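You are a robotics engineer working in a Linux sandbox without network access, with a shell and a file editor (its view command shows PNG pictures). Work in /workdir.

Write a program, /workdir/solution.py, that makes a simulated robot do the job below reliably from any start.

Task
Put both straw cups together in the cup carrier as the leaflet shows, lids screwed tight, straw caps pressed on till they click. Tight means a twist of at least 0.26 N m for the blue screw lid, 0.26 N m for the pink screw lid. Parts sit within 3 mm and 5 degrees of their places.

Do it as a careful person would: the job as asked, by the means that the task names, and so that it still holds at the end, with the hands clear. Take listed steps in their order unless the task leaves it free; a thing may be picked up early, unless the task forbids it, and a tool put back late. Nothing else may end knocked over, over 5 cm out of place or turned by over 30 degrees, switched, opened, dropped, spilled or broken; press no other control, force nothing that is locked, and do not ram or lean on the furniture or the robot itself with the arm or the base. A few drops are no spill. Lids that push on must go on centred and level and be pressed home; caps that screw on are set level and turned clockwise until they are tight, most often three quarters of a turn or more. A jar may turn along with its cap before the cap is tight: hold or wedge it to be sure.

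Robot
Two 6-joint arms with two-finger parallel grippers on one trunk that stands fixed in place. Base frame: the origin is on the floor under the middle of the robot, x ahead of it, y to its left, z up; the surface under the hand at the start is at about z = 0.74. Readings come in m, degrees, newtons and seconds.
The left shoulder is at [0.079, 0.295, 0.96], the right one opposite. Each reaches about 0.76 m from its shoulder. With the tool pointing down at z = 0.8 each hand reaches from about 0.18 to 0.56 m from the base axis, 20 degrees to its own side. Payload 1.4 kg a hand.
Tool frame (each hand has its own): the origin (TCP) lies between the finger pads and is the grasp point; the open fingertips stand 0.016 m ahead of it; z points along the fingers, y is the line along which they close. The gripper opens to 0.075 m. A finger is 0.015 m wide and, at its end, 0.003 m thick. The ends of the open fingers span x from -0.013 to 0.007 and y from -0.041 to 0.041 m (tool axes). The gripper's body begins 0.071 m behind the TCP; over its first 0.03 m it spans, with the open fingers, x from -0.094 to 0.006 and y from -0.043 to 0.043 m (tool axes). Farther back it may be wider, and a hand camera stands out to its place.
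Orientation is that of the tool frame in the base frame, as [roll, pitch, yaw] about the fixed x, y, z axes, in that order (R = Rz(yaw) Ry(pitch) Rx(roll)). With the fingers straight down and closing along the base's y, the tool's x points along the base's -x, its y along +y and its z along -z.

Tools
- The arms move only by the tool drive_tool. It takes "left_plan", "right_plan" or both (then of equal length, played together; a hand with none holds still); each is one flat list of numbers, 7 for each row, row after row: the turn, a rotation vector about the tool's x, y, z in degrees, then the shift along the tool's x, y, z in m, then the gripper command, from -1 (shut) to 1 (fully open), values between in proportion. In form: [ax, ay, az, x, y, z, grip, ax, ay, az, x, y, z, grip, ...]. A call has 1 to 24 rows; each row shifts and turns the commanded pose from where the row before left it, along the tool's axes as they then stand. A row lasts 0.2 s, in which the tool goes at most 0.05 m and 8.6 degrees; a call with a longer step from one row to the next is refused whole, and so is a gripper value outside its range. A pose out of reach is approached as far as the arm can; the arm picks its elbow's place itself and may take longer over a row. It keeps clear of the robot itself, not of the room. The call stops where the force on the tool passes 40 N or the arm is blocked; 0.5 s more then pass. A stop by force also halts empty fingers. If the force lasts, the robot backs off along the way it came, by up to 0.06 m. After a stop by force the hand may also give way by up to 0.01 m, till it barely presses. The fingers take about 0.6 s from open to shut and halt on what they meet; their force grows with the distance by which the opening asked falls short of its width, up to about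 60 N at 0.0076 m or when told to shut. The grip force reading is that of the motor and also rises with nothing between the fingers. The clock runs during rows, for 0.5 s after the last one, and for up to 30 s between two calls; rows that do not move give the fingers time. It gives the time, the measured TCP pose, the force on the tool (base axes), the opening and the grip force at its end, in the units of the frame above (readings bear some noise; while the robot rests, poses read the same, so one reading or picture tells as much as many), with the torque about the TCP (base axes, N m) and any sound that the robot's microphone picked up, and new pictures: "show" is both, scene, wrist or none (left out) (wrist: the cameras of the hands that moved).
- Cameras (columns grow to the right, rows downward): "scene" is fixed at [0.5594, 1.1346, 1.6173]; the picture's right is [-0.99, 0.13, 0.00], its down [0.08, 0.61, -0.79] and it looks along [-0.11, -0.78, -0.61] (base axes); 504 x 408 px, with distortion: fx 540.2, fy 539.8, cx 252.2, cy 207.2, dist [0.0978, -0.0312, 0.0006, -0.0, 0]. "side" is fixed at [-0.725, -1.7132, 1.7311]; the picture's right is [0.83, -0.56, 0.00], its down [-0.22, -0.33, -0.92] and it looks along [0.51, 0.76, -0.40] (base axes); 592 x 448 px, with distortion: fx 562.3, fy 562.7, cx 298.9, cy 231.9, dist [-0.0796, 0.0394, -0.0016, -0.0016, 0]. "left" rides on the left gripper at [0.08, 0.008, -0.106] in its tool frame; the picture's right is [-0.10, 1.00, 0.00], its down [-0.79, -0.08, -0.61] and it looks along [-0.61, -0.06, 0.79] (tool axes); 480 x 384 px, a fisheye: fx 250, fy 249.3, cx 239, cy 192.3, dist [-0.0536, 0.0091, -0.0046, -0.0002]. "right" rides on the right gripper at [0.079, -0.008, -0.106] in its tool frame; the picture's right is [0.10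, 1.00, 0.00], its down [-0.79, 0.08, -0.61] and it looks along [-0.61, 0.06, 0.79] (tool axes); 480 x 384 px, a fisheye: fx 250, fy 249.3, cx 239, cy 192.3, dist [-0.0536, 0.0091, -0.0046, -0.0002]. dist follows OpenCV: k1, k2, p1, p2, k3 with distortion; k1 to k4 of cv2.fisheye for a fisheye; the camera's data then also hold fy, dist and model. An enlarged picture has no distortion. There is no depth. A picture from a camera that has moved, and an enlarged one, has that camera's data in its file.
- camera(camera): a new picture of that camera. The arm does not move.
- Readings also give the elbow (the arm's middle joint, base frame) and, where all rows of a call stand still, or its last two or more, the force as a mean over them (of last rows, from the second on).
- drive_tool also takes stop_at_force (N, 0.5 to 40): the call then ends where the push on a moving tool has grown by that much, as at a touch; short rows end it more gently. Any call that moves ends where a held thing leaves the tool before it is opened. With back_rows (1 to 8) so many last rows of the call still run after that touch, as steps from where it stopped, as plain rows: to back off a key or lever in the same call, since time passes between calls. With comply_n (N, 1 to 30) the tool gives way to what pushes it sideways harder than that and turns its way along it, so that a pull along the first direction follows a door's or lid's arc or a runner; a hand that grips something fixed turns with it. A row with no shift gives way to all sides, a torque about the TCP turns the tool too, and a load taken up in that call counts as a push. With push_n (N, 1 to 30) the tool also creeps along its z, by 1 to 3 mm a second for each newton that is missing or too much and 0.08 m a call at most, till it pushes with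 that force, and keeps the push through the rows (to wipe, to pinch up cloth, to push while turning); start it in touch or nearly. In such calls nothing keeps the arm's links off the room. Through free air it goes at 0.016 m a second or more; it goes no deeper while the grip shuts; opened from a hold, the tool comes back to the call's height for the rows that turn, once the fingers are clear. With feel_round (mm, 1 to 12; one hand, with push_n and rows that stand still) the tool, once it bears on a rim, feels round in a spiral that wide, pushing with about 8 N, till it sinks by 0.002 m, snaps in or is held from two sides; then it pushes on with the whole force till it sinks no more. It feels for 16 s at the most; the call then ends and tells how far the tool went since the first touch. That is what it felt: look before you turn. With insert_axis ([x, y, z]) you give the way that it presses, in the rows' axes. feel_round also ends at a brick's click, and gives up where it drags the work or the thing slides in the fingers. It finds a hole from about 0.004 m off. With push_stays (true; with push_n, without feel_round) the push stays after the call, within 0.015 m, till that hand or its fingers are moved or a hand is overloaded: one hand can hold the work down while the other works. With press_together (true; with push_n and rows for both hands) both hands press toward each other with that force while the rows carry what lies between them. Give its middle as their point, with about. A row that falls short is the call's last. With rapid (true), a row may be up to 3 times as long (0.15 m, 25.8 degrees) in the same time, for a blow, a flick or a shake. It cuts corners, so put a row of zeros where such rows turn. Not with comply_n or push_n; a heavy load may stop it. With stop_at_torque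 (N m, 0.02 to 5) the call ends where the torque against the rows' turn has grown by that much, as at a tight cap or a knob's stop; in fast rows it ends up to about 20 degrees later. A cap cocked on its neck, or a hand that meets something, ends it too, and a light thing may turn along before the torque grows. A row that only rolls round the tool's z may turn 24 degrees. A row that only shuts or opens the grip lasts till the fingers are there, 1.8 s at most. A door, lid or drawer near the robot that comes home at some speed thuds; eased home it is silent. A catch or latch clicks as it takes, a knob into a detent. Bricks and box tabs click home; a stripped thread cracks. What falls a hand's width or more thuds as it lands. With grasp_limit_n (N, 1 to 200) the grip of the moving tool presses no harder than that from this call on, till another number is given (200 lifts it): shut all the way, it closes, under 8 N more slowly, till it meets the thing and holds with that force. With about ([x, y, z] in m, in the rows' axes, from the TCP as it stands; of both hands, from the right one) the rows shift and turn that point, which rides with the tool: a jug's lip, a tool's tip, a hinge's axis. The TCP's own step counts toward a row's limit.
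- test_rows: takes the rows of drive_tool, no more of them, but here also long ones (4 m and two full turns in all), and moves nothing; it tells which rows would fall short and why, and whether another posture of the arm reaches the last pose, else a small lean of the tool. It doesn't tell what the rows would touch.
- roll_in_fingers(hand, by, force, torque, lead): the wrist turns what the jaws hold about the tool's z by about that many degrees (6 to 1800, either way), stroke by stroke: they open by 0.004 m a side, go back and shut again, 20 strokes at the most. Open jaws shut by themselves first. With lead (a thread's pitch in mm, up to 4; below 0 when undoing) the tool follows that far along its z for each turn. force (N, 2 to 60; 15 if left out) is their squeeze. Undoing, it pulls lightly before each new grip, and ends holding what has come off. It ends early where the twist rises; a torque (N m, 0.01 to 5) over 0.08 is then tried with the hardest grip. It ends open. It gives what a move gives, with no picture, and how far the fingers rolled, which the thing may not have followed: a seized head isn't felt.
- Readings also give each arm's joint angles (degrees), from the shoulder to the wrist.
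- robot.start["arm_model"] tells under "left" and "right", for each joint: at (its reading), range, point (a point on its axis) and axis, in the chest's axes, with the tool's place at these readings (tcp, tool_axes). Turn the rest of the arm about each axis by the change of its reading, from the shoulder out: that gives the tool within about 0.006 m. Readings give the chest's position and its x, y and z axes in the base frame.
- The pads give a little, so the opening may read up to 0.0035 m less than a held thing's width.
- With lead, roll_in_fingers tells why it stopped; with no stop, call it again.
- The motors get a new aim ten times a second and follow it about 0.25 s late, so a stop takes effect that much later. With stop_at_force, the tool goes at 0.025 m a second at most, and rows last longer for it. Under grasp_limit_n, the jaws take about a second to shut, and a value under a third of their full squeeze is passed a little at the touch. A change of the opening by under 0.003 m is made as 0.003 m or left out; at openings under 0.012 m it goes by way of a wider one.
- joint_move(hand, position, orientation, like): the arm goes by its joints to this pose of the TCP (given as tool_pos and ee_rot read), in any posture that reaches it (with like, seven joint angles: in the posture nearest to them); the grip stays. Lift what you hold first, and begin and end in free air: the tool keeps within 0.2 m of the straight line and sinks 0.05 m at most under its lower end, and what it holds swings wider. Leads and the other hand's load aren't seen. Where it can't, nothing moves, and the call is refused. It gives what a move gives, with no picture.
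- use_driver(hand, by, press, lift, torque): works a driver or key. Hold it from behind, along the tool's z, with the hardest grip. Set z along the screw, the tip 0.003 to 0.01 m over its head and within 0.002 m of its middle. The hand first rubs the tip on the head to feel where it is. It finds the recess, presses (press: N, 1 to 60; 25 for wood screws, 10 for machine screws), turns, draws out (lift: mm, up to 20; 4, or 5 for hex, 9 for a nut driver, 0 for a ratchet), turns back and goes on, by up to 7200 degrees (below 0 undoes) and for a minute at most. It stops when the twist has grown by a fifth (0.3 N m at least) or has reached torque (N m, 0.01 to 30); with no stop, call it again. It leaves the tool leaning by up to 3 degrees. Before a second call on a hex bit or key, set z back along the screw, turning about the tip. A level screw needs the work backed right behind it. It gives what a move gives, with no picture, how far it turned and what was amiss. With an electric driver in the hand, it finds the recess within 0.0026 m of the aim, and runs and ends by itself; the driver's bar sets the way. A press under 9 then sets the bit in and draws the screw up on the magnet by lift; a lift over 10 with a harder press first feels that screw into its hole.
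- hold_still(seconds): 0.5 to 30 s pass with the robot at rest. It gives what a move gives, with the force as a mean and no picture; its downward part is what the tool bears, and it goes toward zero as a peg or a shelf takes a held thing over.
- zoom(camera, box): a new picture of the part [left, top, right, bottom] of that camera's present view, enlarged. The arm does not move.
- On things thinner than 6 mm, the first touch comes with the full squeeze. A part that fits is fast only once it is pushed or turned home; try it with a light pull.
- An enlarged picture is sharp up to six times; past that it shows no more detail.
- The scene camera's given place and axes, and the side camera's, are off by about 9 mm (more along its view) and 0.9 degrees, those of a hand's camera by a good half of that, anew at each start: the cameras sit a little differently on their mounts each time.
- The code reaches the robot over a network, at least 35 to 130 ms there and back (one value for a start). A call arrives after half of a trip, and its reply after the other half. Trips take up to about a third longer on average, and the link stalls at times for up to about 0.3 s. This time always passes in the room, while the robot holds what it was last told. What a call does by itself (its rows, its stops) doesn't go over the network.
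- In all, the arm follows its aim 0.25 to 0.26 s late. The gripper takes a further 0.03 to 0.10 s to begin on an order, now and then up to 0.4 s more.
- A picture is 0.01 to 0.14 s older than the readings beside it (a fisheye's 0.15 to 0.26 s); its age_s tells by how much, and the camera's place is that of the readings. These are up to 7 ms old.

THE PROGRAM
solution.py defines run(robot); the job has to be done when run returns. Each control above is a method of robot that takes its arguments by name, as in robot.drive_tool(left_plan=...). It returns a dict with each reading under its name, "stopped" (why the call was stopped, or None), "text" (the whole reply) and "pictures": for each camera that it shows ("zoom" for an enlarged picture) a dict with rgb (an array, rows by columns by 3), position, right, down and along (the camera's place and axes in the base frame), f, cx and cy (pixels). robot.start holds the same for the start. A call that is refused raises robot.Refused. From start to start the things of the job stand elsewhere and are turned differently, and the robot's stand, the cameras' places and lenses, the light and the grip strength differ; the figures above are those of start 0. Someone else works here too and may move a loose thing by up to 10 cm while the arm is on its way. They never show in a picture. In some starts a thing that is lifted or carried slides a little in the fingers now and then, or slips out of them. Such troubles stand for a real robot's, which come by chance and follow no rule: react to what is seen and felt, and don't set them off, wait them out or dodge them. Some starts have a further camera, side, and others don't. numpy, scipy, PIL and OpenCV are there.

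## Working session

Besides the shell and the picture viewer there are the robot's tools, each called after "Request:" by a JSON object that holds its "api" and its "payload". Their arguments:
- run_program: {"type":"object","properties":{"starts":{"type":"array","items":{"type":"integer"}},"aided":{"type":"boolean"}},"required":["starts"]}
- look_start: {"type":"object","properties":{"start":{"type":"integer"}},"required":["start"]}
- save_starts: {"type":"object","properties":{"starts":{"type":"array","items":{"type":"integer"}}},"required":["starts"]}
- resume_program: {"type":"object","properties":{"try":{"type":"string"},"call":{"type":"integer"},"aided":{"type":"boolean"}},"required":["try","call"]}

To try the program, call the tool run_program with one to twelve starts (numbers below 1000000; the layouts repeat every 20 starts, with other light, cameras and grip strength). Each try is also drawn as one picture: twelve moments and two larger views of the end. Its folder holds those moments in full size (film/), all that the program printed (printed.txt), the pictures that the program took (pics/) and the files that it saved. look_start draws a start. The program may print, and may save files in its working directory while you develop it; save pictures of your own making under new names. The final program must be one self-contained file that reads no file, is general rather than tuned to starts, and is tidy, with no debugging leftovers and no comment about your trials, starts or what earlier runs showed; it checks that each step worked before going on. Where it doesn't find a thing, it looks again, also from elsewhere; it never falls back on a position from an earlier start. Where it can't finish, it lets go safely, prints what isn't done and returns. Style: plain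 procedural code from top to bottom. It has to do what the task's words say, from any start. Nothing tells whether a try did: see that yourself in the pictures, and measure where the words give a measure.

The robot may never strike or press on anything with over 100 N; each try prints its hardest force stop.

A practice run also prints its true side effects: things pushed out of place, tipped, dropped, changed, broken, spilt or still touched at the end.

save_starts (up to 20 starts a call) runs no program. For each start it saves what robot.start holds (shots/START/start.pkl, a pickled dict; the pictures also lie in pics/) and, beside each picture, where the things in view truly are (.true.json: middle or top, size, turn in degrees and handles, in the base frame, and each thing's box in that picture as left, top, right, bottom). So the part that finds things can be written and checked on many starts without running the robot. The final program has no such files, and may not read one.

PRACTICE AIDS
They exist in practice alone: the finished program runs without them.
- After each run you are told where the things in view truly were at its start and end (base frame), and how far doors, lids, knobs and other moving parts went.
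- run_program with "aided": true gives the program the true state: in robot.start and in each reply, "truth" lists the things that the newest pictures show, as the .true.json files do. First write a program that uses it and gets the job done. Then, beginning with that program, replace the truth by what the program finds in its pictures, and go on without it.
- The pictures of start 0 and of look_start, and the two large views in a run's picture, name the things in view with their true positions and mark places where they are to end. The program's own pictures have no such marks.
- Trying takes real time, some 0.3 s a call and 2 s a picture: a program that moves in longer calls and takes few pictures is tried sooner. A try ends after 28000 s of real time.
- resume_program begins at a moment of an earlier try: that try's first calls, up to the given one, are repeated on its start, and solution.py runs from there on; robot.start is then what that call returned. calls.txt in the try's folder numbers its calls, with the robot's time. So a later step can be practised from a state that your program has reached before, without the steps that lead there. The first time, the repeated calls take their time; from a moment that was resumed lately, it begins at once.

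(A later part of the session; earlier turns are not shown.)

```bash
cd /workdir; cat src/b_vision.py
```

```text
# ---------------------------------------------------------------- shapes (mm)
# Round parts: the outer profile as (radius, height), from the bottom up, and rings marked on
# them as (radius, height, face, which side is the brighter or coloured one).

PROFILE = {
    "bumper": [(28.6, 0), (29.55, 1.5), (29.55, 32)],
    "cup": [(24.3, 0), (26, 1.5), (26, 82), (24.2, 82), (24.2, 94)],
    "basket": [(19, 0), (19, 69.6), (23.5, 69.6), (23.5, 79)],
    "lid": [(29, 0), (29, 22), (27.3, 24.5), (8.2, 24.5), (8.2, 30)],
    "straw": [(3.9, 0), (3.9, 111.5), (6.7, 111.5), (6.7, 114.5), (3.9, 114.5), (3.9, 129), (3.4, 130)],
    "cap": [(9, 0), (9, 19), (5.3, 24)],
}
RINGS = {
    "bumper": [(26.35, 32, "top", 1)],
    "cup": [(20.45, 94, "top", 1)],
    "basket": [(17, 79, "top", 1)],
    "lid": [(5.5, 30, "top", 1)],
    "straw": [],
    "cap": [(4.5, 0, "bottom", 1)],
}
STRIPES = (47.9, 52.4, 56.9, 61.4, 65.9, 70.4)
CARRIER = (100, 49, 16.6)
POCKET = (52, 3, 30.5)
LABEL = (24, -44.7, -32)
STAND = (60, 30, 40)
LEAFLET = (210, 300, 30)
LEAFLET_DISC = (64, 137.5, 52, 21)
EXTENT = {"bumper": 0.034, "cup": 0.054, "basket": 0.046, "lid": 0.033, "straw": 0.066, "cap": 0.016,
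          "carrier": 0.113, "stand": 0.075, "leaflet": 0.37}
CHANNEL = {"blue": 0, "pink": 1, "white": 2, "wood": 3}

# A finger, as (x, y beyond half the opening, z) in the tool frame.
FINGER_EDGE = [(7.3, 7.3, -14.4), (7.6, 1.85, 13.6), (5.8, 0.2, 15.4), (-5.5, 0.0, 14.6), (-33.1, 0.9, -17.3)]
FINGER_BASE = [(4, 4, -56), (7, 25, -45), (7, 31, -66), (6, 7, -70), (-60, 5, -62), (-60, 31, -66)]
CAMERA_AT = np.array([0.0795, 0.0078, -0.1055])
FAINT_GRAIN = 0.0004

edge_cache = {}


def ring(radius, height, middle=(0, 0)):
    """Points on a level circle, and the radial directions there."""
    turn = np.linspace(0, 2 * np.pi, int(max(28, 2.2 * radius)), endpoint=False)
    radial = np.c_[np.cos(turn), np.sin(turn), 0 * turn]
    return radius * radial + [*middle, height], radial


def samples(points, along, inward, channel, face, other=None, grain=1):
    """Edge samples. With two faces they count where the outline runs, else where the face shows.

    Fine edges have a grain (m): they count only in a close fit, and where a pixel is smaller than that.
    """
    columns = [points, along, inward, face, face if other is None else other]
    flags = [channel, other is not None, grain]
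    return np.hstack([np.broadcast_to(c, points.shape) for c in columns] + [np.tile(flags, (len(points), 1))])


def rectangle(x0, x1, y0, y1, height, channel, spacing, sign=1):
    corners = np.array([(x0, y0, height), (x1, y0, height), (x1, y1, height), (x0, y1, height)], float)
    sides = []
    for a, b in zip(corners, np.roll(corners, -1, 0)):
        count = int(max(3, np.linalg.norm(b - a) / spacing))
        points = a + np.outer((np.arange(count) + 0.5) / count, b - a)
        sides.append(samples(points, unit(b - a), sign * np.cross(UP, unit(b - a)), channel, UP))
    return sides


def fixed_edges(kind, colour):
    """The edges of a thing that stay in place whichever way it is seen."""
    channel, light, edges = CHANNEL[colour], CHANNEL["white"], []
    if kind == "carrier":
        x, y, top = CARRIER
        edges += rectangle(-x, x, -y, y, top, light, 5)
        for name, middle in zip(COLOURS, (-POCKET[0], POCKET[0])):
            points, radial = ring(POCKET[2], top, (middle, POCKET[1]))
            edges.append(samples(points, np.cross(UP, radial), radial, light, UP, grain=0.002))
            edges += rectangle(middle - LABEL[0], middle + LABEL[0], *LABEL[1:], top, CHANNEL[name], 3)
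    elif kind == "stand":
        x, y, top = STAND
        for height, face in ((top, UP), (0, -UP)):
            for side in rectangle(-x, x, -y, y, height, channel, 4):
                edges.append(samples(side[:, :3], side[:, 3:6], side[:, 6:9] - face, channel, face, -side[:, 6:9]))
        for corner in np.array([(x, y, 0), (-x, y, 0), (x, -y, 0), (-x, -y, 0)]):
            points = corner + np.outer(np.linspace(3, top - 3, 8), UP)
            edges.append(samples(points, UP, -np.sign(corner), channel, *np.diag(np.sign(corner))[:2]))
    elif kind == "leaflet":
        for name, middle in zip(COLOURS, LEAFLET_DISC):
            points, radial = ring(LEAFLET_DISC[3], 0, (middle, LEAFLET_DISC[2]))
            edges.append(samples(points, np.cross(UP, radial), -radial, CHANNEL[name], UP))
            edges += rectangle(middle - 17, middle + 17, 18.5, 27.5, 0, CHANNEL[name], 4)
        edges += rectangle(30, 171.5, 15.5, 84.5, 0, light, 5, sign=-1)
    else:
        corners = np.array([(0, 0)] + PROFILE[kind] + [(0, PROFILE[kind][-1][1])], float)
        runs = unit(np.diff(corners, axis=0))
        for (radius, height), before, after in zip(corners[1:-1], runs[:-1], runs[1:]):
            if before[0] * after[1] - before[1] * after[0] > 0:
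                points, radial = ring(radius, height)
                a, b = (run[1] * radial - run[0] * UP for run in (before, after))
                edges.append(samples(points, np.cross(UP, radial), -a - b, channel, a, b))
        for radius, height, face, sign in RINGS[kind]:
            points, radial = ring(radius, height)
            edges.append(samples(points, np.cross(UP, radial), sign * radial, light, UP if face == "top" else -UP))
        for i, height in enumerate(STRIPES if kind == "cup" else ()):
            points, radial = ring(PROFILE["cup"][1][0], height)
            edges.append(samples(points, np.cross(UP, radial), UP if i % 2 else -UP, channel, radial, grain=0.0005)[::2])
    return np.vstack(edges)


def edges_of(thing, eye):
    """A thing's edges as seen from a point: places, directions, inward vectors, channels, outline flags, grains."""
    kind, (p, R) = thing["kind"], thing["pose"]
    key = kind, thing["colour"]
    if key not in edge_cache:
        edge_cache[key] = fixed_edges(*key)
    edges, eye = edge_cache[key], 1000 * R.T @ (eye - p)
    view = unit(eye - edges[:, :3])
    a, b = (view * edges[:, 9:12]).sum(1), (view * edges[:, 12:15]).sum(1)
    edges = [edges[np.where(edges[:, 16] > 0, a * b < 0, a > 0.2)]]
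    profile = PROFILE.get(kind, [])
    for (radius, low), (radius_above, high) in zip(profile, profile[1:]):
        if radius == radius_above and np.hypot(*eye[:2]) > 1.3 * radius:
            count = int(max(3, min(high - low, 60) / 2.5))
            heights = low + (high - low) * (np.arange(count) + 0.5) / count
            for sign in (-1, 1):
                turn = np.arctan2(eye[1], eye[0]) + sign * np.arccos(radius / np.hypot(*eye[:2]))
                radial = np.array([np.cos(turn), np.sin(turn), 0])
                edges.append(samples(radius * radial + np.outer(heights, UP), UP, -radial,
                                     CHANNEL[thing["colour"]], radial, radial))
    edges = np.vstack(edges)
    return (p + edges[:, :3] @ (thing.get("squeeze", np.eye(3)) @ R).T / 1000, edges[:, 3:6] @ R.T,
            edges[:, 6:9] @ R.T, edges[:, 15].astype(int), edges[:, 16] > 0, edges[:, 17])


def solids(kind):
    """A thing as cylinders (radius, low, high) or as one box (low corner, high corner)."""
    if kind in PROFILE:
        profile = PROFILE[kind]
        return [((r0 + r1) / 2000, z0 / 1000, z1 / 1000)
                for (r0, z0), (r1, z1) in zip(profile, profile[1:]) if z1 > z0]
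    if kind == "leaflet":
        return [(np.array([-LEAFLET[0], 0, -6]) / 1000, np.array([LEAFLET[0], LEAFLET[1], 0]) / 1000)]
    size = np.array(CARRIER if kind == "carrier" else STAND) / 1000
    return [(size * [-1, -1, 0], size)]


def middle(thing):
    kind = thing["kind"]
    return thing["pose"][0] + thing["pose"][1][:, 2] * (PROFILE[kind][-1][1] / 2000 if kind in PROFILE else 0.008)


def hidden(points, eye, among):
    """Which points have one of these things between them and the eye."""
    covered, sights, skin = np.zeros(len(points), bool), unit(points - eye), 0.0005
    for thing in among:
        toward = middle(thing) - eye
        near = np.flatnonzero(sights @ toward > np.sqrt(max(0, toward @ toward - EXTENT[thing["kind"]] ** 2)))
        if not len(near):
            continue
        p, R = thing["pose"]
        R = np.linalg.solve(thing["squeeze"], R) if "squeeze" in thing else R
        start, ray = (points[near] - p) @ R, (eye - points[near]) @ R + 1e-9
        for solid in solids(thing["kind"]):
            if len(solid) == 2:
                a, b = (solid[0] + skin - start) / ray, (solid[1] - skin - start) / ray
                enter, leave = np.minimum(a, b).max(1), np.maximum(a, b).min(1)
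            else:
                radius, low, high = solid
                a, b = (low + skin / 2 - start[:, 2]) / ray[:, 2], (high - skin / 2 - start[:, 2]) / ray[:, 2]
                run = (ray[:, :2] ** 2).sum(1)
                closest = -(start[:, :2] * ray[:, :2]).sum(1) / run
                half = np.sqrt(np.maximum(closest ** 2 - ((start[:, :2] ** 2).sum(1) - (radius - skin) ** 2) / run, 0))
                enter = np.maximum(np.minimum(a, b), closest - half)
                leave = np.minimum(np.maximum(a, b), closest + half)
            covered[near] |= np.minimum(leave, 1) > np.maximum(enter, 0) + 1e-6
    return covered


# ---------------------------------------------------------------- pictures

def nominal_mount(hand):
    s = SIDE[hand]
    return CAMERA_AT * [1, s, 1], about("z", 90 + 5.6 * s) @ about("x", -37.74)


def project(picture, points):
    """Pixels of points given in the camera's frame."""
    x, y, z = points.T
    if picture.get("model") == "fisheye":
        off = np.hypot(x, y) + 1e-12
        turn = np.minimum(np.arctan2(off, z), 1.6)
        scale = turn * np.polyval([*picture["dist"][::-1], 1], turn ** 2) / off
    else:
        scale = 1 / np.maximum(z, 1e-3)
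    return np.c_[picture["f"] * x * scale + picture["cx"], picture.get("fy", picture["f"]) * y * scale + picture["cy"]]


def pixels(picture, camera, points):
    return project(picture, (np.atleast_2d(points) - camera[0]) @ camera[1])


def on_level(picture, camera, at, height):
    """Where the rays through pixels of a fisheye picture meet a level plane."""
    x, y = (at[:, 0] - picture["cx"]) / picture["f"], (at[:, 1] - picture["cy"]) / picture["fy"]
    turn = off = np.hypot(x, y) + 1e-9
    for _ in range(5):
        turn = off / np.polyval([*picture["dist"][::-1], 1], turn ** 2)
    rays = np.c_[np.sin(turn) * x / off, np.sin(turn) * y / off, np.cos(turn)] @ camera[1].T
    return camera[0] + rays * (height - camera[0][2]) / np.minimum(rays[:, 2:], -1e-3)


def finger_points(outline, gap, side):
    return (np.array(outline) + [0, 500 * gap, 0]) * [1, side, 1] / 1000


def free_pixels(picture, mount, gap):
    """Where a picture shows neither the hand's own gripper nor the lens's dark corners."""
    height, width = picture["rgb"].shape[:2]
    free = np.full((height, width), 255, np.uint8)
    if picture.get("model") == "fisheye":
        v, u = np.mgrid[:height, :width]
        free[np.hypot(u - picture["cx"], v - picture["cy"]) > 236] = 0
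    body = np.array([(x, y, z) for x in (0.008, -0.09) for y in (-0.05, 0, 0.05) for z in (-0.068, -0.13)])
    parts = [body]
    for side in (-1, 1):
        edge, base = finger_points(FINGER_EDGE, gap, side), finger_points(FINGER_BASE, gap, side)
        parts += [edge, np.vstack([edge[[0, 3, 4]], base])]
    for part in parts:
        part = (part[:, None] + np.linspace(0, 1, 5)[:, None, None, None] * (part - part[:, None])).reshape(-1, 3)
        hull = cv2.convexHull(np.clip(pixels(picture, mount, part), -8000, 8000).astype(np.int32))
        cv2.fillConvexPoly(free, hull, 0)
    margin = 2 * int(1.5 + picture["f"] / 200) + 1
    return cv2.erode(free, np.ones((margin, margin), np.uint8), borderValue=0) > 0


def glare(rgb):
    """How near pixels are to being burnt out, from 0 to 1."""
    return np.clip((rgb.mean(-1) - 205) / 40, 0, 1)


def prepare(picture, hand, gap):
    """A picture with even colours and a mask of the pixels that show the room."""
    arm = arms[hand]
    image = cv2.GaussianBlur(picture["rgb"].astype(np.float32), (0, 0), 0.7 if picture["f"] < 400 else 1.1)
    return dict(picture, image=image * (1 + (arm["balance"] - 1) * (1 - glare(image))[..., None]),
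                free=free_pixels(picture, arm["mount"], gap))


def tones(rgb):
    """How blue, how pink, how bright and how wood-coloured pixels are; a part's edge steps by about 1."""
    r, g, b = np.moveaxis(rgb, -1, 0)
    total, washed = r + g + b + 30, 1 + 1.7 * glare(rgb)
    return np.stack([np.clip((b - r) / total / 0.25, 0, 1),
                     np.clip((r - g + np.minimum(b - g, 0)) / total / 0.09 * washed, 0, 1),
                     np.log(r + g + 20) / 0.22,
                     np.clip(np.minimum(r - b, 2.2 * (g - b)) / total / 0.28, 0, 1.5)], -1)


def find_edges(picture, at, inward, channel, faint, reach):
    """Along each line across an expected edge, the offset of the best step of the right kind.

    At a faint edge, which has its own colour behind it, any step in the shading will do.
    """
    offsets = np.arange(-np.ceil(reach) - 3, np.ceil(reach) + 3.1, 0.5)
    line = (at[:, None] + inward[:, None] * offsets[:, None]).astype(np.float32)
    rgb = cv2.remap(picture["image"], line[..., 0], line[..., 1], cv2.INTER_LINEAR, borderMode=cv2.BORDER_REPLICATE)
    free = cv2.remap(picture["free"].view(np.uint8), line[..., 0], line[..., 1], cv2.INTER_NEAREST)[:, 4:-4] > 0
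    row = np.arange(len(at))
    tone = tones(rgb)[row, :, channel]
    change = rgb[:, 8:] - rgb[:, :-8]
    shading = np.linalg.norm(change, axis=2) / (np.linalg.norm(rgb[:, 4:-4], axis=2) + 40) / 0.07
    step = np.clip(tone[:, 8:] - tone[:, :-8], np.minimum(shading, 0.8) * faint[:, None], 1.5)
    slope = ((rgb[:, 5:-3] - rgb[:, 3:-5]) * unit(change)).sum(2)
    offsets, peak = offsets[4:-4], np.zeros(step.shape, bool)
    peak[:, 1:-1] = (slope[:, 1:-1] >= slope[:, :-2]) & (slope[:, 1:-1] > np.maximum(slope[:, 2:], 1.5))
    score = peak * free * (step > 0.3) * step * np.exp(-0.5 * (offsets / reach) ** 2)
    best = np.clip(score.argmax(1), 1, len(offsets) - 2)
    before, top, after = (slope[row, best + k] for k in (-1, 0, 1))
    offset = offsets[best] + 0.25 * np.clip((before - after) / np.minimum(before - 2 * top + after, -1e-6), -1, 1)
    return offset, np.minimum(step[row, best], 1) * (score[row, best] > 0)


def measure(picture, camera, edges, reach):
    """Match edges in a picture: which are in view, their offsets and strengths, and d(offset)/d(point)."""
    points, along, inward, channel, faint = edges
    at = pixels(picture, camera, points)
    height, width = picture["free"].shape
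    u, v = np.round(at).astype(int).T
    seen = picture["free"][np.clip(v, 0, height - 1), np.clip(u, 0, width - 1)]
    seen &= (points - camera[0]) @ camera[1][:, 2] > 0.02
    if not seen.any():
        return seen, np.zeros(0), np.zeros(0), np.zeros((0, 3))
    at = at[seen]
    slopes = np.stack([pixels(picture, camera, points[seen] + d) - at for d in 1e-5 * np.eye(3)], 2) / 1e-5
    tangent = unit(np.einsum("nij,nj->ni", slopes, along[seen]))
    normal = np.c_[tangent[:, 1], -tangent[:, 0]]
    normal *= np.where(np.einsum("ni,nij,nj->n", normal, slopes, inward[seen]) < 0, -1, 1)[:, None]
    offset, strength = find_edges(picture, at, normal, channel[seen], faint[seen], reach)
    return seen, offset, strength, np.einsum("ni,nij->nj", normal, slopes)


def narrowing(widest):
    return [reach for reach in (22, 16, 12, 9, 7, 5, 4, 3, 2.5) if reach <= widest] + [2, 2]


def match(view, items, blockers, reach):
    """All matches of the items' edges in a view: points, owners, offsets, strengths and slopes."""
    camera = compose(view["tool"], view["mount"])
    parts = [edges_of(item, camera[0]) for item in items]
    owner = np.concatenate([np.full(len(part[0]), i) for i, part in enumerate(parts)])
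    points, along, inward, channel, outline, grain = (np.concatenate(column) for column in zip(*parts))
    among, faint, found = [*items, *blockers], np.zeros(len(points), bool), []
    clear = ~hidden(points, camera[0], among) & ((grain == 1) | (reach <= 3))
    for colour in {item["colour"] for item in items}:
        own = np.flatnonzero(clear & outline & (channel == CHANNEL[colour]))
        beyond = camera[0] + 3 * (points[own] - 0.0005 * unit(inward[own]) - camera[0])
        faint[own] = hidden(beyond, camera[0], [thing for thing in among if thing["colour"] == colour])
    grain = np.where(faint, FAINT_GRAIN, grain) / np.linalg.norm(points - camera[0], axis=1)
    for picture in view["pictures"]:
        zoom = max(1, picture["f"] / 250) ** (0.9 if reach > 3 else 0.6)
        use = np.flatnonzero(clear & (grain * picture["f"] > 1))
        seen, offset, strength, slope = measure(picture, camera, [a[use] for a in (points, along, inward, channel, faint)], reach * zoom)
        found.append((points[use[seen]], owner[use[seen]], offset / zoom, strength, slope / zoom))
    return [np.concatenate(column) for column in zip(*found)]


def fit(views, doubt, items, widest, blockers=()):
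    """Fit the views' tool poses and the items' poses to the pictures, in place.

    doubt is the covariance of the tools about their "expected" poses. Each item is a thing with a covariance of its
    own under "doubt"; a "held" one moves with the tool. The items get "shown" (edge samples in
    each view) and "fitting" (those of them that fit). Returns the covariance after the fit.
    """
    first = 6 * len(views)
    prior = block_diag(*[np.linalg.inv(block + 1e-12 * np.eye(len(block)))
                         for block in [doubt] + [item["doubt"] for item in items]])
    riding = np.array([bool(item.get("held")) for item in items])
    total = np.r_[np.ravel([twist_between(view["expected"], view["tool"]) for view in views]), np.zeros(6 * len(items))]
    for reach in narrowing(widest):
        pivots = np.array([item["pose"][0] + item["pose"][1][:, 2] * item.get("pivot", 0) for item in items])
        rows = []
        for v, view in enumerate(views):
            points, owner, offset, strength, slope = match(view, items, blockers, reach)
            J = np.zeros((len(points), len(prior)))
            J[:, 6 * v:6 * v + 6] = -np.c_[np.cross(points - view["tool"][0], slope), slope] * ~riding[owner, None]
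            J[np.arange(len(points))[:, None], first + 6 * owner[:, None] + np.arange(6)] = np.c_[
                np.cross(points - pivots[owner], slope), slope]
            noise = (0.2 + 0.04 * reach) ** 2 + (0.0001 * np.linalg.norm(slope, axis=1)) ** 2
            crowd = np.maximum(1, np.bincount(owner, minlength=len(items))[owner] / 30)
            rows.append((J, offset, strength / noise / crowd, owner * len(views) + v))
        J, offset, weight, group = (np.concatenate(column) for column in zip(*rows))
        step = np.zeros(len(prior))
        for width in (1, 0.6, 0.4, 0.3, 0.3):
            robust = weight / (1 + ((offset - J @ step) / (width * reach)) ** 2) ** 2
            information = J.T @ (J * robust[:, None]) + prior
            step = np.linalg.solve(information, J.T @ (robust * offset) - prior @ total)
        total += step
        before = views[0]["tool"]
        for view, twist in zip(views, step.reshape(-1, 6)):
            view["tool"] = twisted(view["tool"], twist)
        for item, pivot, twist, rides in zip(items, pivots, step[first:].reshape(-1, 6), riding):
            turn = rot(twist[:3])
            item["pose"] = pivot + twist[3:] + turn @ (item["pose"][0] - pivot), turn @ item["pose"][1]
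            if rides:
                item["pose"] = compose(views[0]["tool"], compose(inverse(before), item["pose"]))
    fitting = (weight > 0) & (abs(offset - J @ step) < 1)
    for key, which in (("shown", group), ("fitting", group[fitting])):
        for item, counts in zip(items, np.bincount(which, minlength=len(items) * len(views)).reshape(len(items), -1)):
            item[key] = counts
    return np.linalg.inv(information)


def support(item):
    return item["fitting"].sum() / max(1, item["shown"].sum())


def finger_edges(gap):
    rows = []
    for side in (-1, 1):
        corners = finger_points(FINGER_EDGE, gap, side)
        inside = corners[[0, 1, 3, 4]].mean(0)
        for a, b, count in zip(corners, corners[1:], (24, 6, 10, 24)):
            points = a + np.outer((np.arange(count) + 0.5) / count, b - a)
            rows.append(np.c_[points, np.tile(unit(b - a), (count, 1)), points - inside])
    rows = np.vstack(rows)
    return rows[:, :3], rows[:, 3:6], rows[:, 6:], np.full(len(rows), CHANNEL["white"]), np.zeros(len(rows), bool)


def calibrate_camera(hand, pictures, gap):
    """Find the camera's colour cast, and its true place on the hand from the open fingers."""
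    mount = nominal_mount(hand)
    free = free_pixels(pictures[0], mount, gap)
    free[170:] = False
    grey = np.median(np.concatenate([picture["rgb"][free] for picture in pictures]), axis=0)
    arms[hand]["balance"] = (grey.mean() / grey).astype(np.float32)
    brightest = np.max([picture["rgb"] for picture in pictures], axis=0).astype(np.float32)
    image = cv2.GaussianBlur(np.minimum(brightest, 0.8 * grey.mean()), (0, 0), 0.7)
    picture = dict(pictures[0], image=image, free=np.ones(free.shape, bool))
    edges, total = finger_edges(gap), np.zeros(6)
    prior = np.diag(np.r_[np.radians([0.35] * 3), [0.004] * 3] ** -2.0)
    for reach in narrowing(16):
        seen, offset, strength, slope = measure(picture, mount, edges, reach)
        J, step = -np.c_[np.cross(edges[0][seen] - mount[0], slope), slope], np.zeros(6)
        for width in (1, 0.6, 0.4, 0.3):
            weight = strength / (1 + ((offset - J @ step) / (width * reach)) ** 2) / (0.25 * reach) ** 2
            step = np.linalg.solve(J.T @ (J * weight[:, None]) + prior, J.T @ (weight * offset) - prior @ total)
        mount, total = twisted(mount, step), total + step
    arms[hand]["mount"] = mount
    return np.mean((strength > 0) & (abs(offset) < 1))
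```

```bash
cd /workdir; cat src/c_motion.py
```

```text
# ---------------------------------------------------------------- room for the arms

# The robot's own plate, and what lies beyond the work table: lowest and highest corners.
KEEP_OUT = np.array([[(-0.2, -0.5, 0.8), (0.175, 0.5, 0.895)], [(0.79, -1, 0.7), (1.2, 1, 0.9)],
                     [(0, 0.67, 0.7), (1.2, 1, 0.85)], [(0, -1, 0.7), (1.2, -0.67, 0.85)]])
BODY = np.array([(x, y, -86, 18) for x in (-77, -44, -11) for y in (-36, -12, 12, 36)]
                + [(-44, 0, z, 33) for z in (-115, -145)]
                + [(15, 0, -114, 14), (45, 0, -114, 12), (87, 0, -116, 23)]) / 1000
FINGER = np.array([(x, thick / 2, z, thick / 2)
                   for z, thick in ((14, 3), (7, 4), (0, 5), (-8, 7), (-16, 9), (-26, 15), (-38, 22), (-54, 28))
                   for x in np.linspace(7 - thick / 2, 0.87 * z - 18 + thick / 2, 4)]) / 1000


def placed(spheres, pose):
    return np.c_[spheres[:, :3] @ pose[1].T + pose[0], spheres[:, 3]]


def arm_spheres(hand, q, gap):
    """Spheres (x, y, z, radius) that fill the arm, and those that fill its fingers."""
    points, axes, tool = chain(hand, q)
    links = np.vstack([np.linspace(points[2], points[3], 6), points[4], points[4] + 0.05 * axes[4]])
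    finger = FINGER + [0, gap / 2, 0, 0]
    return (np.vstack([np.c_[links, np.full(len(links), 0.036)], placed(BODY, tool)]),
            placed(np.vstack([finger, finger * [1, -1, 1, 1]]), tool))


def load_spheres(hand):
    """Points all over what a hand holds, in its tool frame."""
    spheres, part = [], things.get(held_by(hand))
    if part is None:
        return np.zeros((0, 4))
    for radius, low, high in solids(part["kind"]):
        for z in np.linspace(low, high, 2 + int((high - low) / 0.015)):
            turns = np.linspace(0, 2 * np.pi, 12 if radius > 0.01 else 3, endpoint=False)
            spheres += [(radius * np.cos(turn), radius * np.sin(turn), z, 0) for turn in turns]
    return placed(np.array(spheres), part["in_hand"])


def boxes_of(named, boxes=()):
    """Things as rounded boxes: names, middles, axes, half sizes and radii."""
    boxes = list(boxes)
    for name, thing in named.items():
        p, R = thing["pose"]
        for solid in solids(thing["kind"]):
            radius, low, high = (solid[0], solid[1] * UP, solid[2] * UP) if len(solid) == 3 else (0, *solid)
            boxes.append((name, p + R @ (low + high) / 2, R, (high - low) / 2, radius))
    return dict(zip(("names", "middle", "axes", "half", "radius"), map(np.array, zip(*boxes))))


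def obstacles(hand, leave_out=(), parked=True):
    """All that a hand may hit: the surroundings, the things and the other arm, parked or as it is."""
    fixed = [("", (low + high) / 2, np.eye(3), (high - low) / 2, 0) for low, high in KEEP_OUT]
    world = boxes_of({name: thing for name, thing in things.items() if name not in leave_out and not thing["held"]}, fixed)
    other = other_hand(hand)
    world["arm"] = arm_spheres(other, PARKED[other] if parked else joints_for(other, true_pose(other)), WIDE_OPEN)
    return world


def distances(spheres, world):
    """The distance of the spheres from each of the boxes."""
    beyond = np.maximum(abs((spheres[:, :3] - world["middle"][:, None]) @ world["axes"]) - world["half"][:, None], 0)
    across = np.maximum(np.hypot(beyond[..., 0], beyond[..., 1]) - world["radius"][:, None], 0)
    return (np.hypot(across, beyond[..., 2]) - spheres[:, 3]).min(1)


def clearance(hand, q, gap, world, touching=None, load=None):
    """How far the arm and its load keep from everything; the fingers may be at the things in touching."""
    body, fingers = arm_spheres(hand, q, gap)
    if load is not None:
        fingers = np.vstack([fingers, placed(load, tool_at(hand, q))])
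    gaps = [distances(body, world).min(), (body[:, 2] - body[:, 3]).min() - TABLE]
    if touching is None:
        gaps += [distances(fingers, world).min(), (fingers[:, 2] - fingers[:, 3]).min() - TABLE]
    else:
        gaps.append(distances(fingers, world)[~np.isin(world["names"], touching)].min())
    own, other = np.vstack([body, fingers[::3]]), np.vstack([world["arm"][0], world["arm"][1][::3]])
    return min(*gaps, (cdist(own[:, :3], other[:, :3]) - own[:, 3:] - other[:, 3]).min())


def raised(hand, q, lift):
    """The joints for the tool so much higher, tipped outward as far as the reach needs."""
    p, R = tool_at(hand, q)
    for tip in range(0, 60, 6):
        higher = joints_for(hand, (p + lift * UP, rot(-np.radians(tip) * about("z", q[0])[:, 1]) @ R))
        if joint_room(higher) > min(3, joint_room(q) - 0.1):
            return higher
    return q


def dense(corners, degrees=2.5):
    path = [corners[0]]
    for a, b in zip(corners, corners[1:]):
        path += list(np.linspace(a, b, 2 + int(abs(b - a).max() / degrees))[1:])


def route(hand, goal):
    """A path of joint angles to a pose, over whatever stands between."""
    start, end, gap = joints_for(hand, true_pose(hand)), joints_for(hand, goal), arms[hand]["gap"]
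    world, load = obstacles(hand, parked=False), load_spheres(hand)
    ends = [(tool_at(hand, q)[0], clearance(hand, q, gap, world, load=load) - 0.003) for q in (start, end)]
    lifts = (0, 0.04, 0.08, 0.13, 0.19)
    best, best_margin = None, -0.015
    for first, second in sorted(((a, b) for a in lifts for b in lifts), key=sum):
        path, margin = dense([start, raised(hand, start, first), raised(hand, end, second), end]), 1
        for q in path:
            wanted = min(0.03, *(room + 0.25 * np.linalg.norm((tool_at(hand, q)[0] - p)[:2]) for p, room in ends))
            margin = min(margin, clearance(hand, q, gap, world, load=load) - wanted)
            if margin <= best_margin:
                break
        else:
            best, best_margin = path, margin
            if margin >= 0:
                break
    if best is None:
        raise Trouble(f"no free way for the {hand} hand")
    return best


# ---------------------------------------------------------------- moving
# Each joint is a spring with friction. Its command is set ahead of the wanted angle by the lag
# that friction causes, and by the deflection that gives a wanted force.

STIFFNESS = np.radians([80, 80, 80, 10, 10, 10])
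FRICTION = np.array([0.3, 0.89, 0.51, 0.45, 0.44, 0.43])
FRICTION_ONSET = np.array([0.15, 0.05, 0.07, 0.11, 0.11, 0.08])
SAG = np.array([0, -0.24, 0, -0.07, 0, 0])
WIDE_OPEN = 0.075
PARKED = {hand: np.array([40.0 * SIDE[hand], -5, 100, 70, 0, 0]) for hand in HANDS}


def other_hand(hand):
    return HANDS[1 - HANDS.index(hand)]


def held_by(hand):
    return next((name for name, thing in things.items() if thing["held"] == hand), None)


def joints_read(reply, hand):
    turn = Rotation.from_euler("xyz", reply[hand + "_ee_rot"], degrees=True)
    return joints_for(hand, (np.array(reply[hand + "_tool_pos"]), turn.as_matrix()))


def note(reply):
    heard.append(reply.get("heard") or "")
    for hand, arm in arms.items():
        q = joints_read(reply, hand)
        arm.update(q=q, travel=arm["travel"] + abs(q - arm["q"]), gap=reply[hand + "_finger_gap"],
                   force=np.array(reply[hand + "_ft_force"]), torque=np.array(reply[hand + "_torque"]))


def send(robot, aims, still=1, **options):
    """Command each hand through its list of joint angles."""
    plans, count = {}, max(map(len, aims.values())) + still
    for hand, path in aims.items():
        arm, rows = arms[hand], []
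        for aim in path:
            step = twist_between(tool_at(hand, arm["aim"]), tool_at(hand, aim))
            pose = tool_at(hand, arm["aim"])
            parts = 1 + int(max(np.degrees(np.linalg.norm(step[:3])) / 8.5, np.linalg.norm(step[3:]) / 0.049))
            for _ in range(parts):
                rows.append([*np.degrees(step[:3] @ pose[1]) / parts, *step[3:] @ pose[1] / parts, arm["grip"]])
                pose = twisted(pose, step / parts)
            arm["aim"] = aim
        plans[hand], count = rows, max(count, len(rows) + still)
    for hand, rows in plans.items():
        rows += [[0] * 6 + [arms[hand]["grip"]]] * (count - len(rows))
    for i in range(0, count, 24):
        reply = robot.drive_tool(**{hand + "_plan": np.ravel(rows[i:i + 24]).tolist() for hand, rows in plans.items()},
                                 **options)
        note(reply)
        if reply["stopped"]:
            for hand in aims:
                arms[hand].update(aim=arms[hand]["q"] + SAG, lag=np.zeros(6))
            raise Trouble(reply["stopped"])


def paced(hand, path, speed):
    """Points on a path of joint angles, one for each row, with a gentle start and end."""
    poses = [tool_at(hand, q) for q in path]
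    steps = np.array([twist_between(a, b) for a, b in zip(poses, poses[1:])])
    rows = np.maximum(np.degrees(np.linalg.norm(steps[:, :3], axis=1)) / 7.5, np.linalg.norm(steps[:, 3:], axis=1) / speed / 0.2)
    along = np.r_[0, np.cumsum(rows + 1e-9)]
    count = int(along[-1] + 2.3) if along[-1] > 0.5 else 1
    pace = np.cumsum(np.minimum(1, 0.4 * np.minimum(np.arange(1, count + 1), np.arange(count, 0, -1))))
    return np.array([np.interp(pace / pace[-1] * along[-1], along, column) for column in np.transpose(path)]).T


def deflection(hand, q, force):
    """How far the command must lie ahead for the fingers to push down with a force."""
    push = -force * UP
    return jacobian(hand, q).T @ np.r_[np.cross(PINCH * tool_at(hand, q)[1][:, 2], push), push] / STIFFNESS


def follow(robot, paths, speed=0.22, still=1, force=0):
    """Move along paths of joint angles, which are meant as those of an arm without errors."""
    aims = {}
    for hand, path in paths.items():
        arm, aims[hand] = arms[hand], []
        before = arm["q"]
        for point in paced(hand, path, speed):
            q = true_joints(hand, tool_at(hand, point))
            arm["lag"] = arm["lag"] + (np.sign(q - before) * FRICTION - arm["lag"]) * (1 - np.exp(-abs(q - before) / FRICTION_ONSET))
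            aims[hand].append(np.clip(q + arm["lag"] + SAG + deflection(hand, q, force), JOINT_LOW, JOINT_HIGH))
            before = q
    send(robot, aims, still)


def settle_lag(hand, start):
    """After a free move, bring the believed command into line with where the arm has got to."""
    arm = arms[hand]
    trust = np.exp(-abs(arm["q"] - start) / 1.5)
    seen = np.clip(arm["aim"] - arm["q"] - SAG, -1.2 * FRICTION, 1.2 * FRICTION)
    arm["lag"] = trust * seen + (1 - trust) * arm["lag"]
    arm["aim"] = arm["q"] + arm["lag"] + SAG


def line(hand, goal):
    start = true_pose(hand)
    twist = twist_between(start, goal)
    count = 2 + int(np.linalg.norm(twist[3:]) / 0.01 + np.linalg.norm(twist[:3]) / 0.05)
    path = [joints_for(hand, twisted(start, share * twist)) for share in np.linspace(0, 1, count)]
    if min(map(joint_room, path[1:])) < -1:
        raise Trouble(f"out of the {hand} hand's reach")
    return path


def move_freely(robot, paths, speed=0.22, still=1):
    starts = {hand: arms[hand]["q"] for hand in paths}
    follow(robot, paths, speed, still)
    for hand, start in starts.items():
        settle_lag(hand, start)


def move(robot, hand, goal, speed=0.1, still=1):
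    """Move straight to a pose through free air."""
    move_freely(robot, {hand: line(hand, goal)}, speed, still)


def rise(robot, hand, lift):
    """Take the tool up, tipping it if the reach needs that."""
    q = joints_for(hand, true_pose(hand))
    path = [raised(hand, q, share * lift) for share in np.linspace(0, 1, 2 + int(lift / 0.01))]
    move_freely(robot, {hand: path}, 0.08)


def turn_joints(robot, hand, turns):
    """Turn some joints by a little, and leave the others stuck where they are."""
    arm = arms[hand]
    lag = np.where(turns == 0, arm["lag"], np.sign(turns) * FRICTION)
    rows = 1 + int(abs(turns).max() / 0.6)
    send(robot, {hand: np.linspace(arm["aim"], arm["aim"] + turns + 0.8 * (lag - arm["lag"]), rows + 1)[1:]})
    arm["lag"] = lag


def travel(robot, hand, goal):
    """Go to a pose over the things on the table."""
    move_freely(robot, {hand: route(hand, goal)}, still=2)


def park(robot, hand):
    parked = tool_at(hand, PARKED[hand])
    if np.linalg.norm(true_pose(hand)[0] - parked[0]) > 0.04:
        travel(robot, hand, parked)


def set_gap(robot, hand, gap, rows=3):
    arms[hand]["grip"] = float(np.clip(2 * gap / WIDE_OPEN - 1, -1, 1))
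    send(robot, {hand: []}, rows)


def shut(robot, hand, force):
    arms[hand]["grip"] = -1.0
    send(robot, {hand: []}, 5, grasp_limit_n=force)


def press(robot, hand, force, pose=None, rows=4, still=2):
    """Change the push on something that holds the tool at a pose."""
    arm = arms[hand]
    q = arm["q"] if pose is None else true_joints(hand, pose)
    arm["lag"] = np.zeros(6)
    send(robot, {hand: np.linspace(arm["aim"], q + SAG + deflection(hand, q, force), rows + 1)[1:]}, still)


def unload(robot, hand, pose=None):
    press(robot, hand, 0, pose, 3, 1)
    arms[hand]["lag"] = np.clip(arms[hand]["aim"] - arms[hand]["q"] - SAG, -FRICTION, FRICTION)
```

```bash
cd /workdir; cat src/d_look.py
```

```text
# ---------------------------------------------------------------- keeping the map up to date
# Each thing has a pose with a covariance ("doubt") and may rest "on" another, be "held" by a
# hand or be "lost". A held part's pose in the hand is as uncertain as it is "loose".

def doubt_of(turn, shift, axes=np.eye(3)):
    """A covariance from spreads in degrees about, and millimetres along, some axes."""
    spread = np.kron(np.eye(2), axes) * np.r_[np.radians(turn), np.array(shift) / 1000]
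    return spread @ spread.T


def upright(thing):
    return thing["pose"][1][2, 2] > 0.7


def freedom(thing, shift, turn=0.3):
    """The covariance of a thing that may have slid by so many millimetres on what bears it."""
    kind = thing["kind"]
    lean = 0.8 if kind == "straw" and thing["on"] == "stand" else 0
    if kind in PROFILE and upright(thing):
        turn = 0
    return doubt_of([lean, lean, turn], [shift, shift, 0.1])


def stack_under(name):
    """The names of a thing and of all that bears it."""
    return [name] + stack_under(things[name]["on"]) if name else []


def lost(name):
    return any(things[other]["lost"] for other in stack_under(name))


def known(hand=None):
    """The things whose place is known; of held ones, only that in this hand."""
    return {name: thing for name, thing in things.items() if not lost(name) and thing["held"] in (None, hand)}


def put(name, pose):
    """Give a thing a new pose; what it bears goes along."""
    change = compose(pose, inverse(things[name]["pose"]))
    if things[name]["kind"] in PROFILE:
        change = pose[0] - things[name]["pose"][0], np.eye(3)
    for other, thing in things.items():
        if name in stack_under(other)[1:]:
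            thing["pose"] = compose(change, thing["pose"])
    things[name]["pose"] = pose


def jostled(name, shift=1.5):
    """Allow for a push on all that stands together with a thing."""
    for other, thing in things.items():
        if stack_under(other)[-1] == stack_under(name)[-1]:
            thing["doubt"] = thing["doubt"] + freedom(thing, shift, shift)


def take_view(robot, hand, spots=()):
    """The hand camera's picture, with enlargements of spots given as (point, radius)."""
    arm = arms[hand]
    pictures = [robot.camera(camera=hand)["pictures"][hand]]
    camera = compose(true_pose(hand), arm["mount"])
    height, width = pictures[0]["rgb"].shape[:2]
    for point, radius in spots:
        u, v = pixels(pictures[0], camera, point)[0]
        half = np.clip(pictures[0]["f"] * radius / np.linalg.norm(point - camera[0]), 40, 110)
        box = [int(np.clip(value, 0, limit)) for value, limit in
               ((u - half, width), (v - half, height), (u + half, width), (v + half, height))]
        if min(box[2] - box[0], box[3] - box[1]) > 45:
            pictures.append(robot.zoom(camera=hand, box=box)["pictures"]["zoom"])
    return view_of(hand, pictures)


def view_of(hand, pictures):
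    arm = arms[hand]
    return dict(hand=hand, posture=posture(hand, arm["q"]), read=tool_at(hand, arm["q"]), gap=arm["gap"], raw=pictures)


def made_ready(views):
    """Prepare the views' pictures and set their tool poses as expected. Returns those poses' covariance."""
    twists, doubt = errors_at([view["posture"] for view in views])
    for view, twist in zip(views, twists):
        if "pictures" not in view:
            view["pictures"] = [prepare(picture, view["hand"], view["gap"]) for picture in view["raw"]]
        view["mount"] = arms[view["hand"]]["mount"]
        view["tool"] = view["expected"] = twisted(view["read"], twist)
    return doubt


def fix_from(view, doubt, after):
    """What the fit of a single view, with these covariances before and after, tells of the arm's error."""
    information = np.linalg.inv(after[:6, :6]) - np.linalg.inv(doubt)
    surprise = np.linalg.solve(doubt, twist_between(view["expected"], view["tool"]))
    return dict(view["posture"], information=information,
                evidence=information @ twist_between(view["read"], view["tool"]) + surprise)


def trial_item(view, name, slide=0, turn=0):
    """A copy of a thing to be fitted; a held one may have slid or turned between the fingers."""
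    item = dict(things[name], name=name)
    if not item["held"]:
        return dict(item, doubt=item["doubt"] + freedom(item, 0.3, 0.1))
    (p, R), turned, loose = item["in_hand"], about("y", turn), item["loose"]
    item["pose"] = compose(view["tool"], (PINCH * UP + turned @ (p - slide * R[:, 2] - PINCH * UP), turned @ R))
    axis, jaws = item["pose"][1][:, 2], view["tool"][1][:, 1]
    across = block_diag(np.eye(3) - np.outer(axis, axis), np.eye(3))
    item["doubt"] = across @ doubt_of(loose * np.array([0.4, 1.5, 0.4]), loose * np.array([1, 0.3, 1]), view["tool"][1]) @ across
    if item["kind"] == "bumper":
        item["squeeze"] = np.eye(3) - np.outer(jaws, jaws) * max(0, 1 - view["gap"] / WIDTH["bumper"])
    return item


def find_in_hand(view, name):
    """Try several ways in which a held part may have slipped, and keep the one that fits best."""
    doubt, best, others = made_ready([view]), None, list(known().values())
    for slide, turn in ((0, 0), (0.005, 0), (0.011, 0), (-0.005, 0), (0, 5), (0, -5), (0, 13), (0, -13), (0, 25), (0, -25)):
        item = trial_item(view, name, slide, turn)
        fit([dict(view)], doubt, [item], 7, others)
        if best is None or merit(item) > merit(best) + 0.08:
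            best = item
        if support(best) > 0.75:
            break
    trace("   in hand", name, round(support(best), 2), best["shown"], slide, turn)
    if support(best) > 0.3:
        things[name]["in_hand"] = compose(inverse(view["tool"]), best["pose"])


def take_in(view):
    """Correct the map and the arm's errors from a view. Returns the names of things that are not where they were."""
    present, held = known(view["hand"]), held_by(view["hand"])
    blockers = [present.pop("leaflet")] if "leaflet" in present else []
    if held and things[held]["loose"] > 1:
        find_in_hand(view, held)
    missing, widest = {}, 7
    for _ in range(3):
        doubt = made_ready([view])
        items = [trial_item(view, name) for name in present if name not in missing]
        if not items:
            return missing
        after = fit([view], doubt, items, widest, blockers)
        gone = {item["name"]: item["shown"][0] for item in items if item["shown"][0] >= 24 and support(item) < 0.3}
        if not gone:
            break
        if sum(item["fitting"][0] for item in items) < 0.4 * sum(item["shown"][0] for item in items) and widest == 7:
            widest = 16
        else:
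            missing.update(gone)
    learn([fix_from(view, doubt, after)])
    for i, item in sorted(enumerate(items, 1), key=lambda entry: len(stack_under(entry[1]["name"]))):
        name = item["name"]
        if item["shown"][0] >= 10 and support(item) >= 0.3:
            view["seen"].append(name)
            put(name, item["pose"])
            if item["held"]:
                things[name].update(in_hand=compose(inverse(view["tool"]), item["pose"]), loose=0.05)
            else:
                things[name]["doubt"] = after[6 * i:6 * i + 6, 6 * i:6 * i + 6]
    return missing


def look(robot, hand, *spots):
    """Take a view into the map, and seek in it what is lost. Returns the names of things seen where they were."""
    view = dict(take_view(robot, hand, spots), seen=[])
    for name, edges in take_in(view).items():
        if edges >= 40 and not things[name]["on"] and not things[name]["held"]:
            things[name]["lost"] = True
    identify([view], [name for name, thing in things.items() if thing["lost"] and name != "leaflet"], (0, 90, 180))
    return view["seen"]
```

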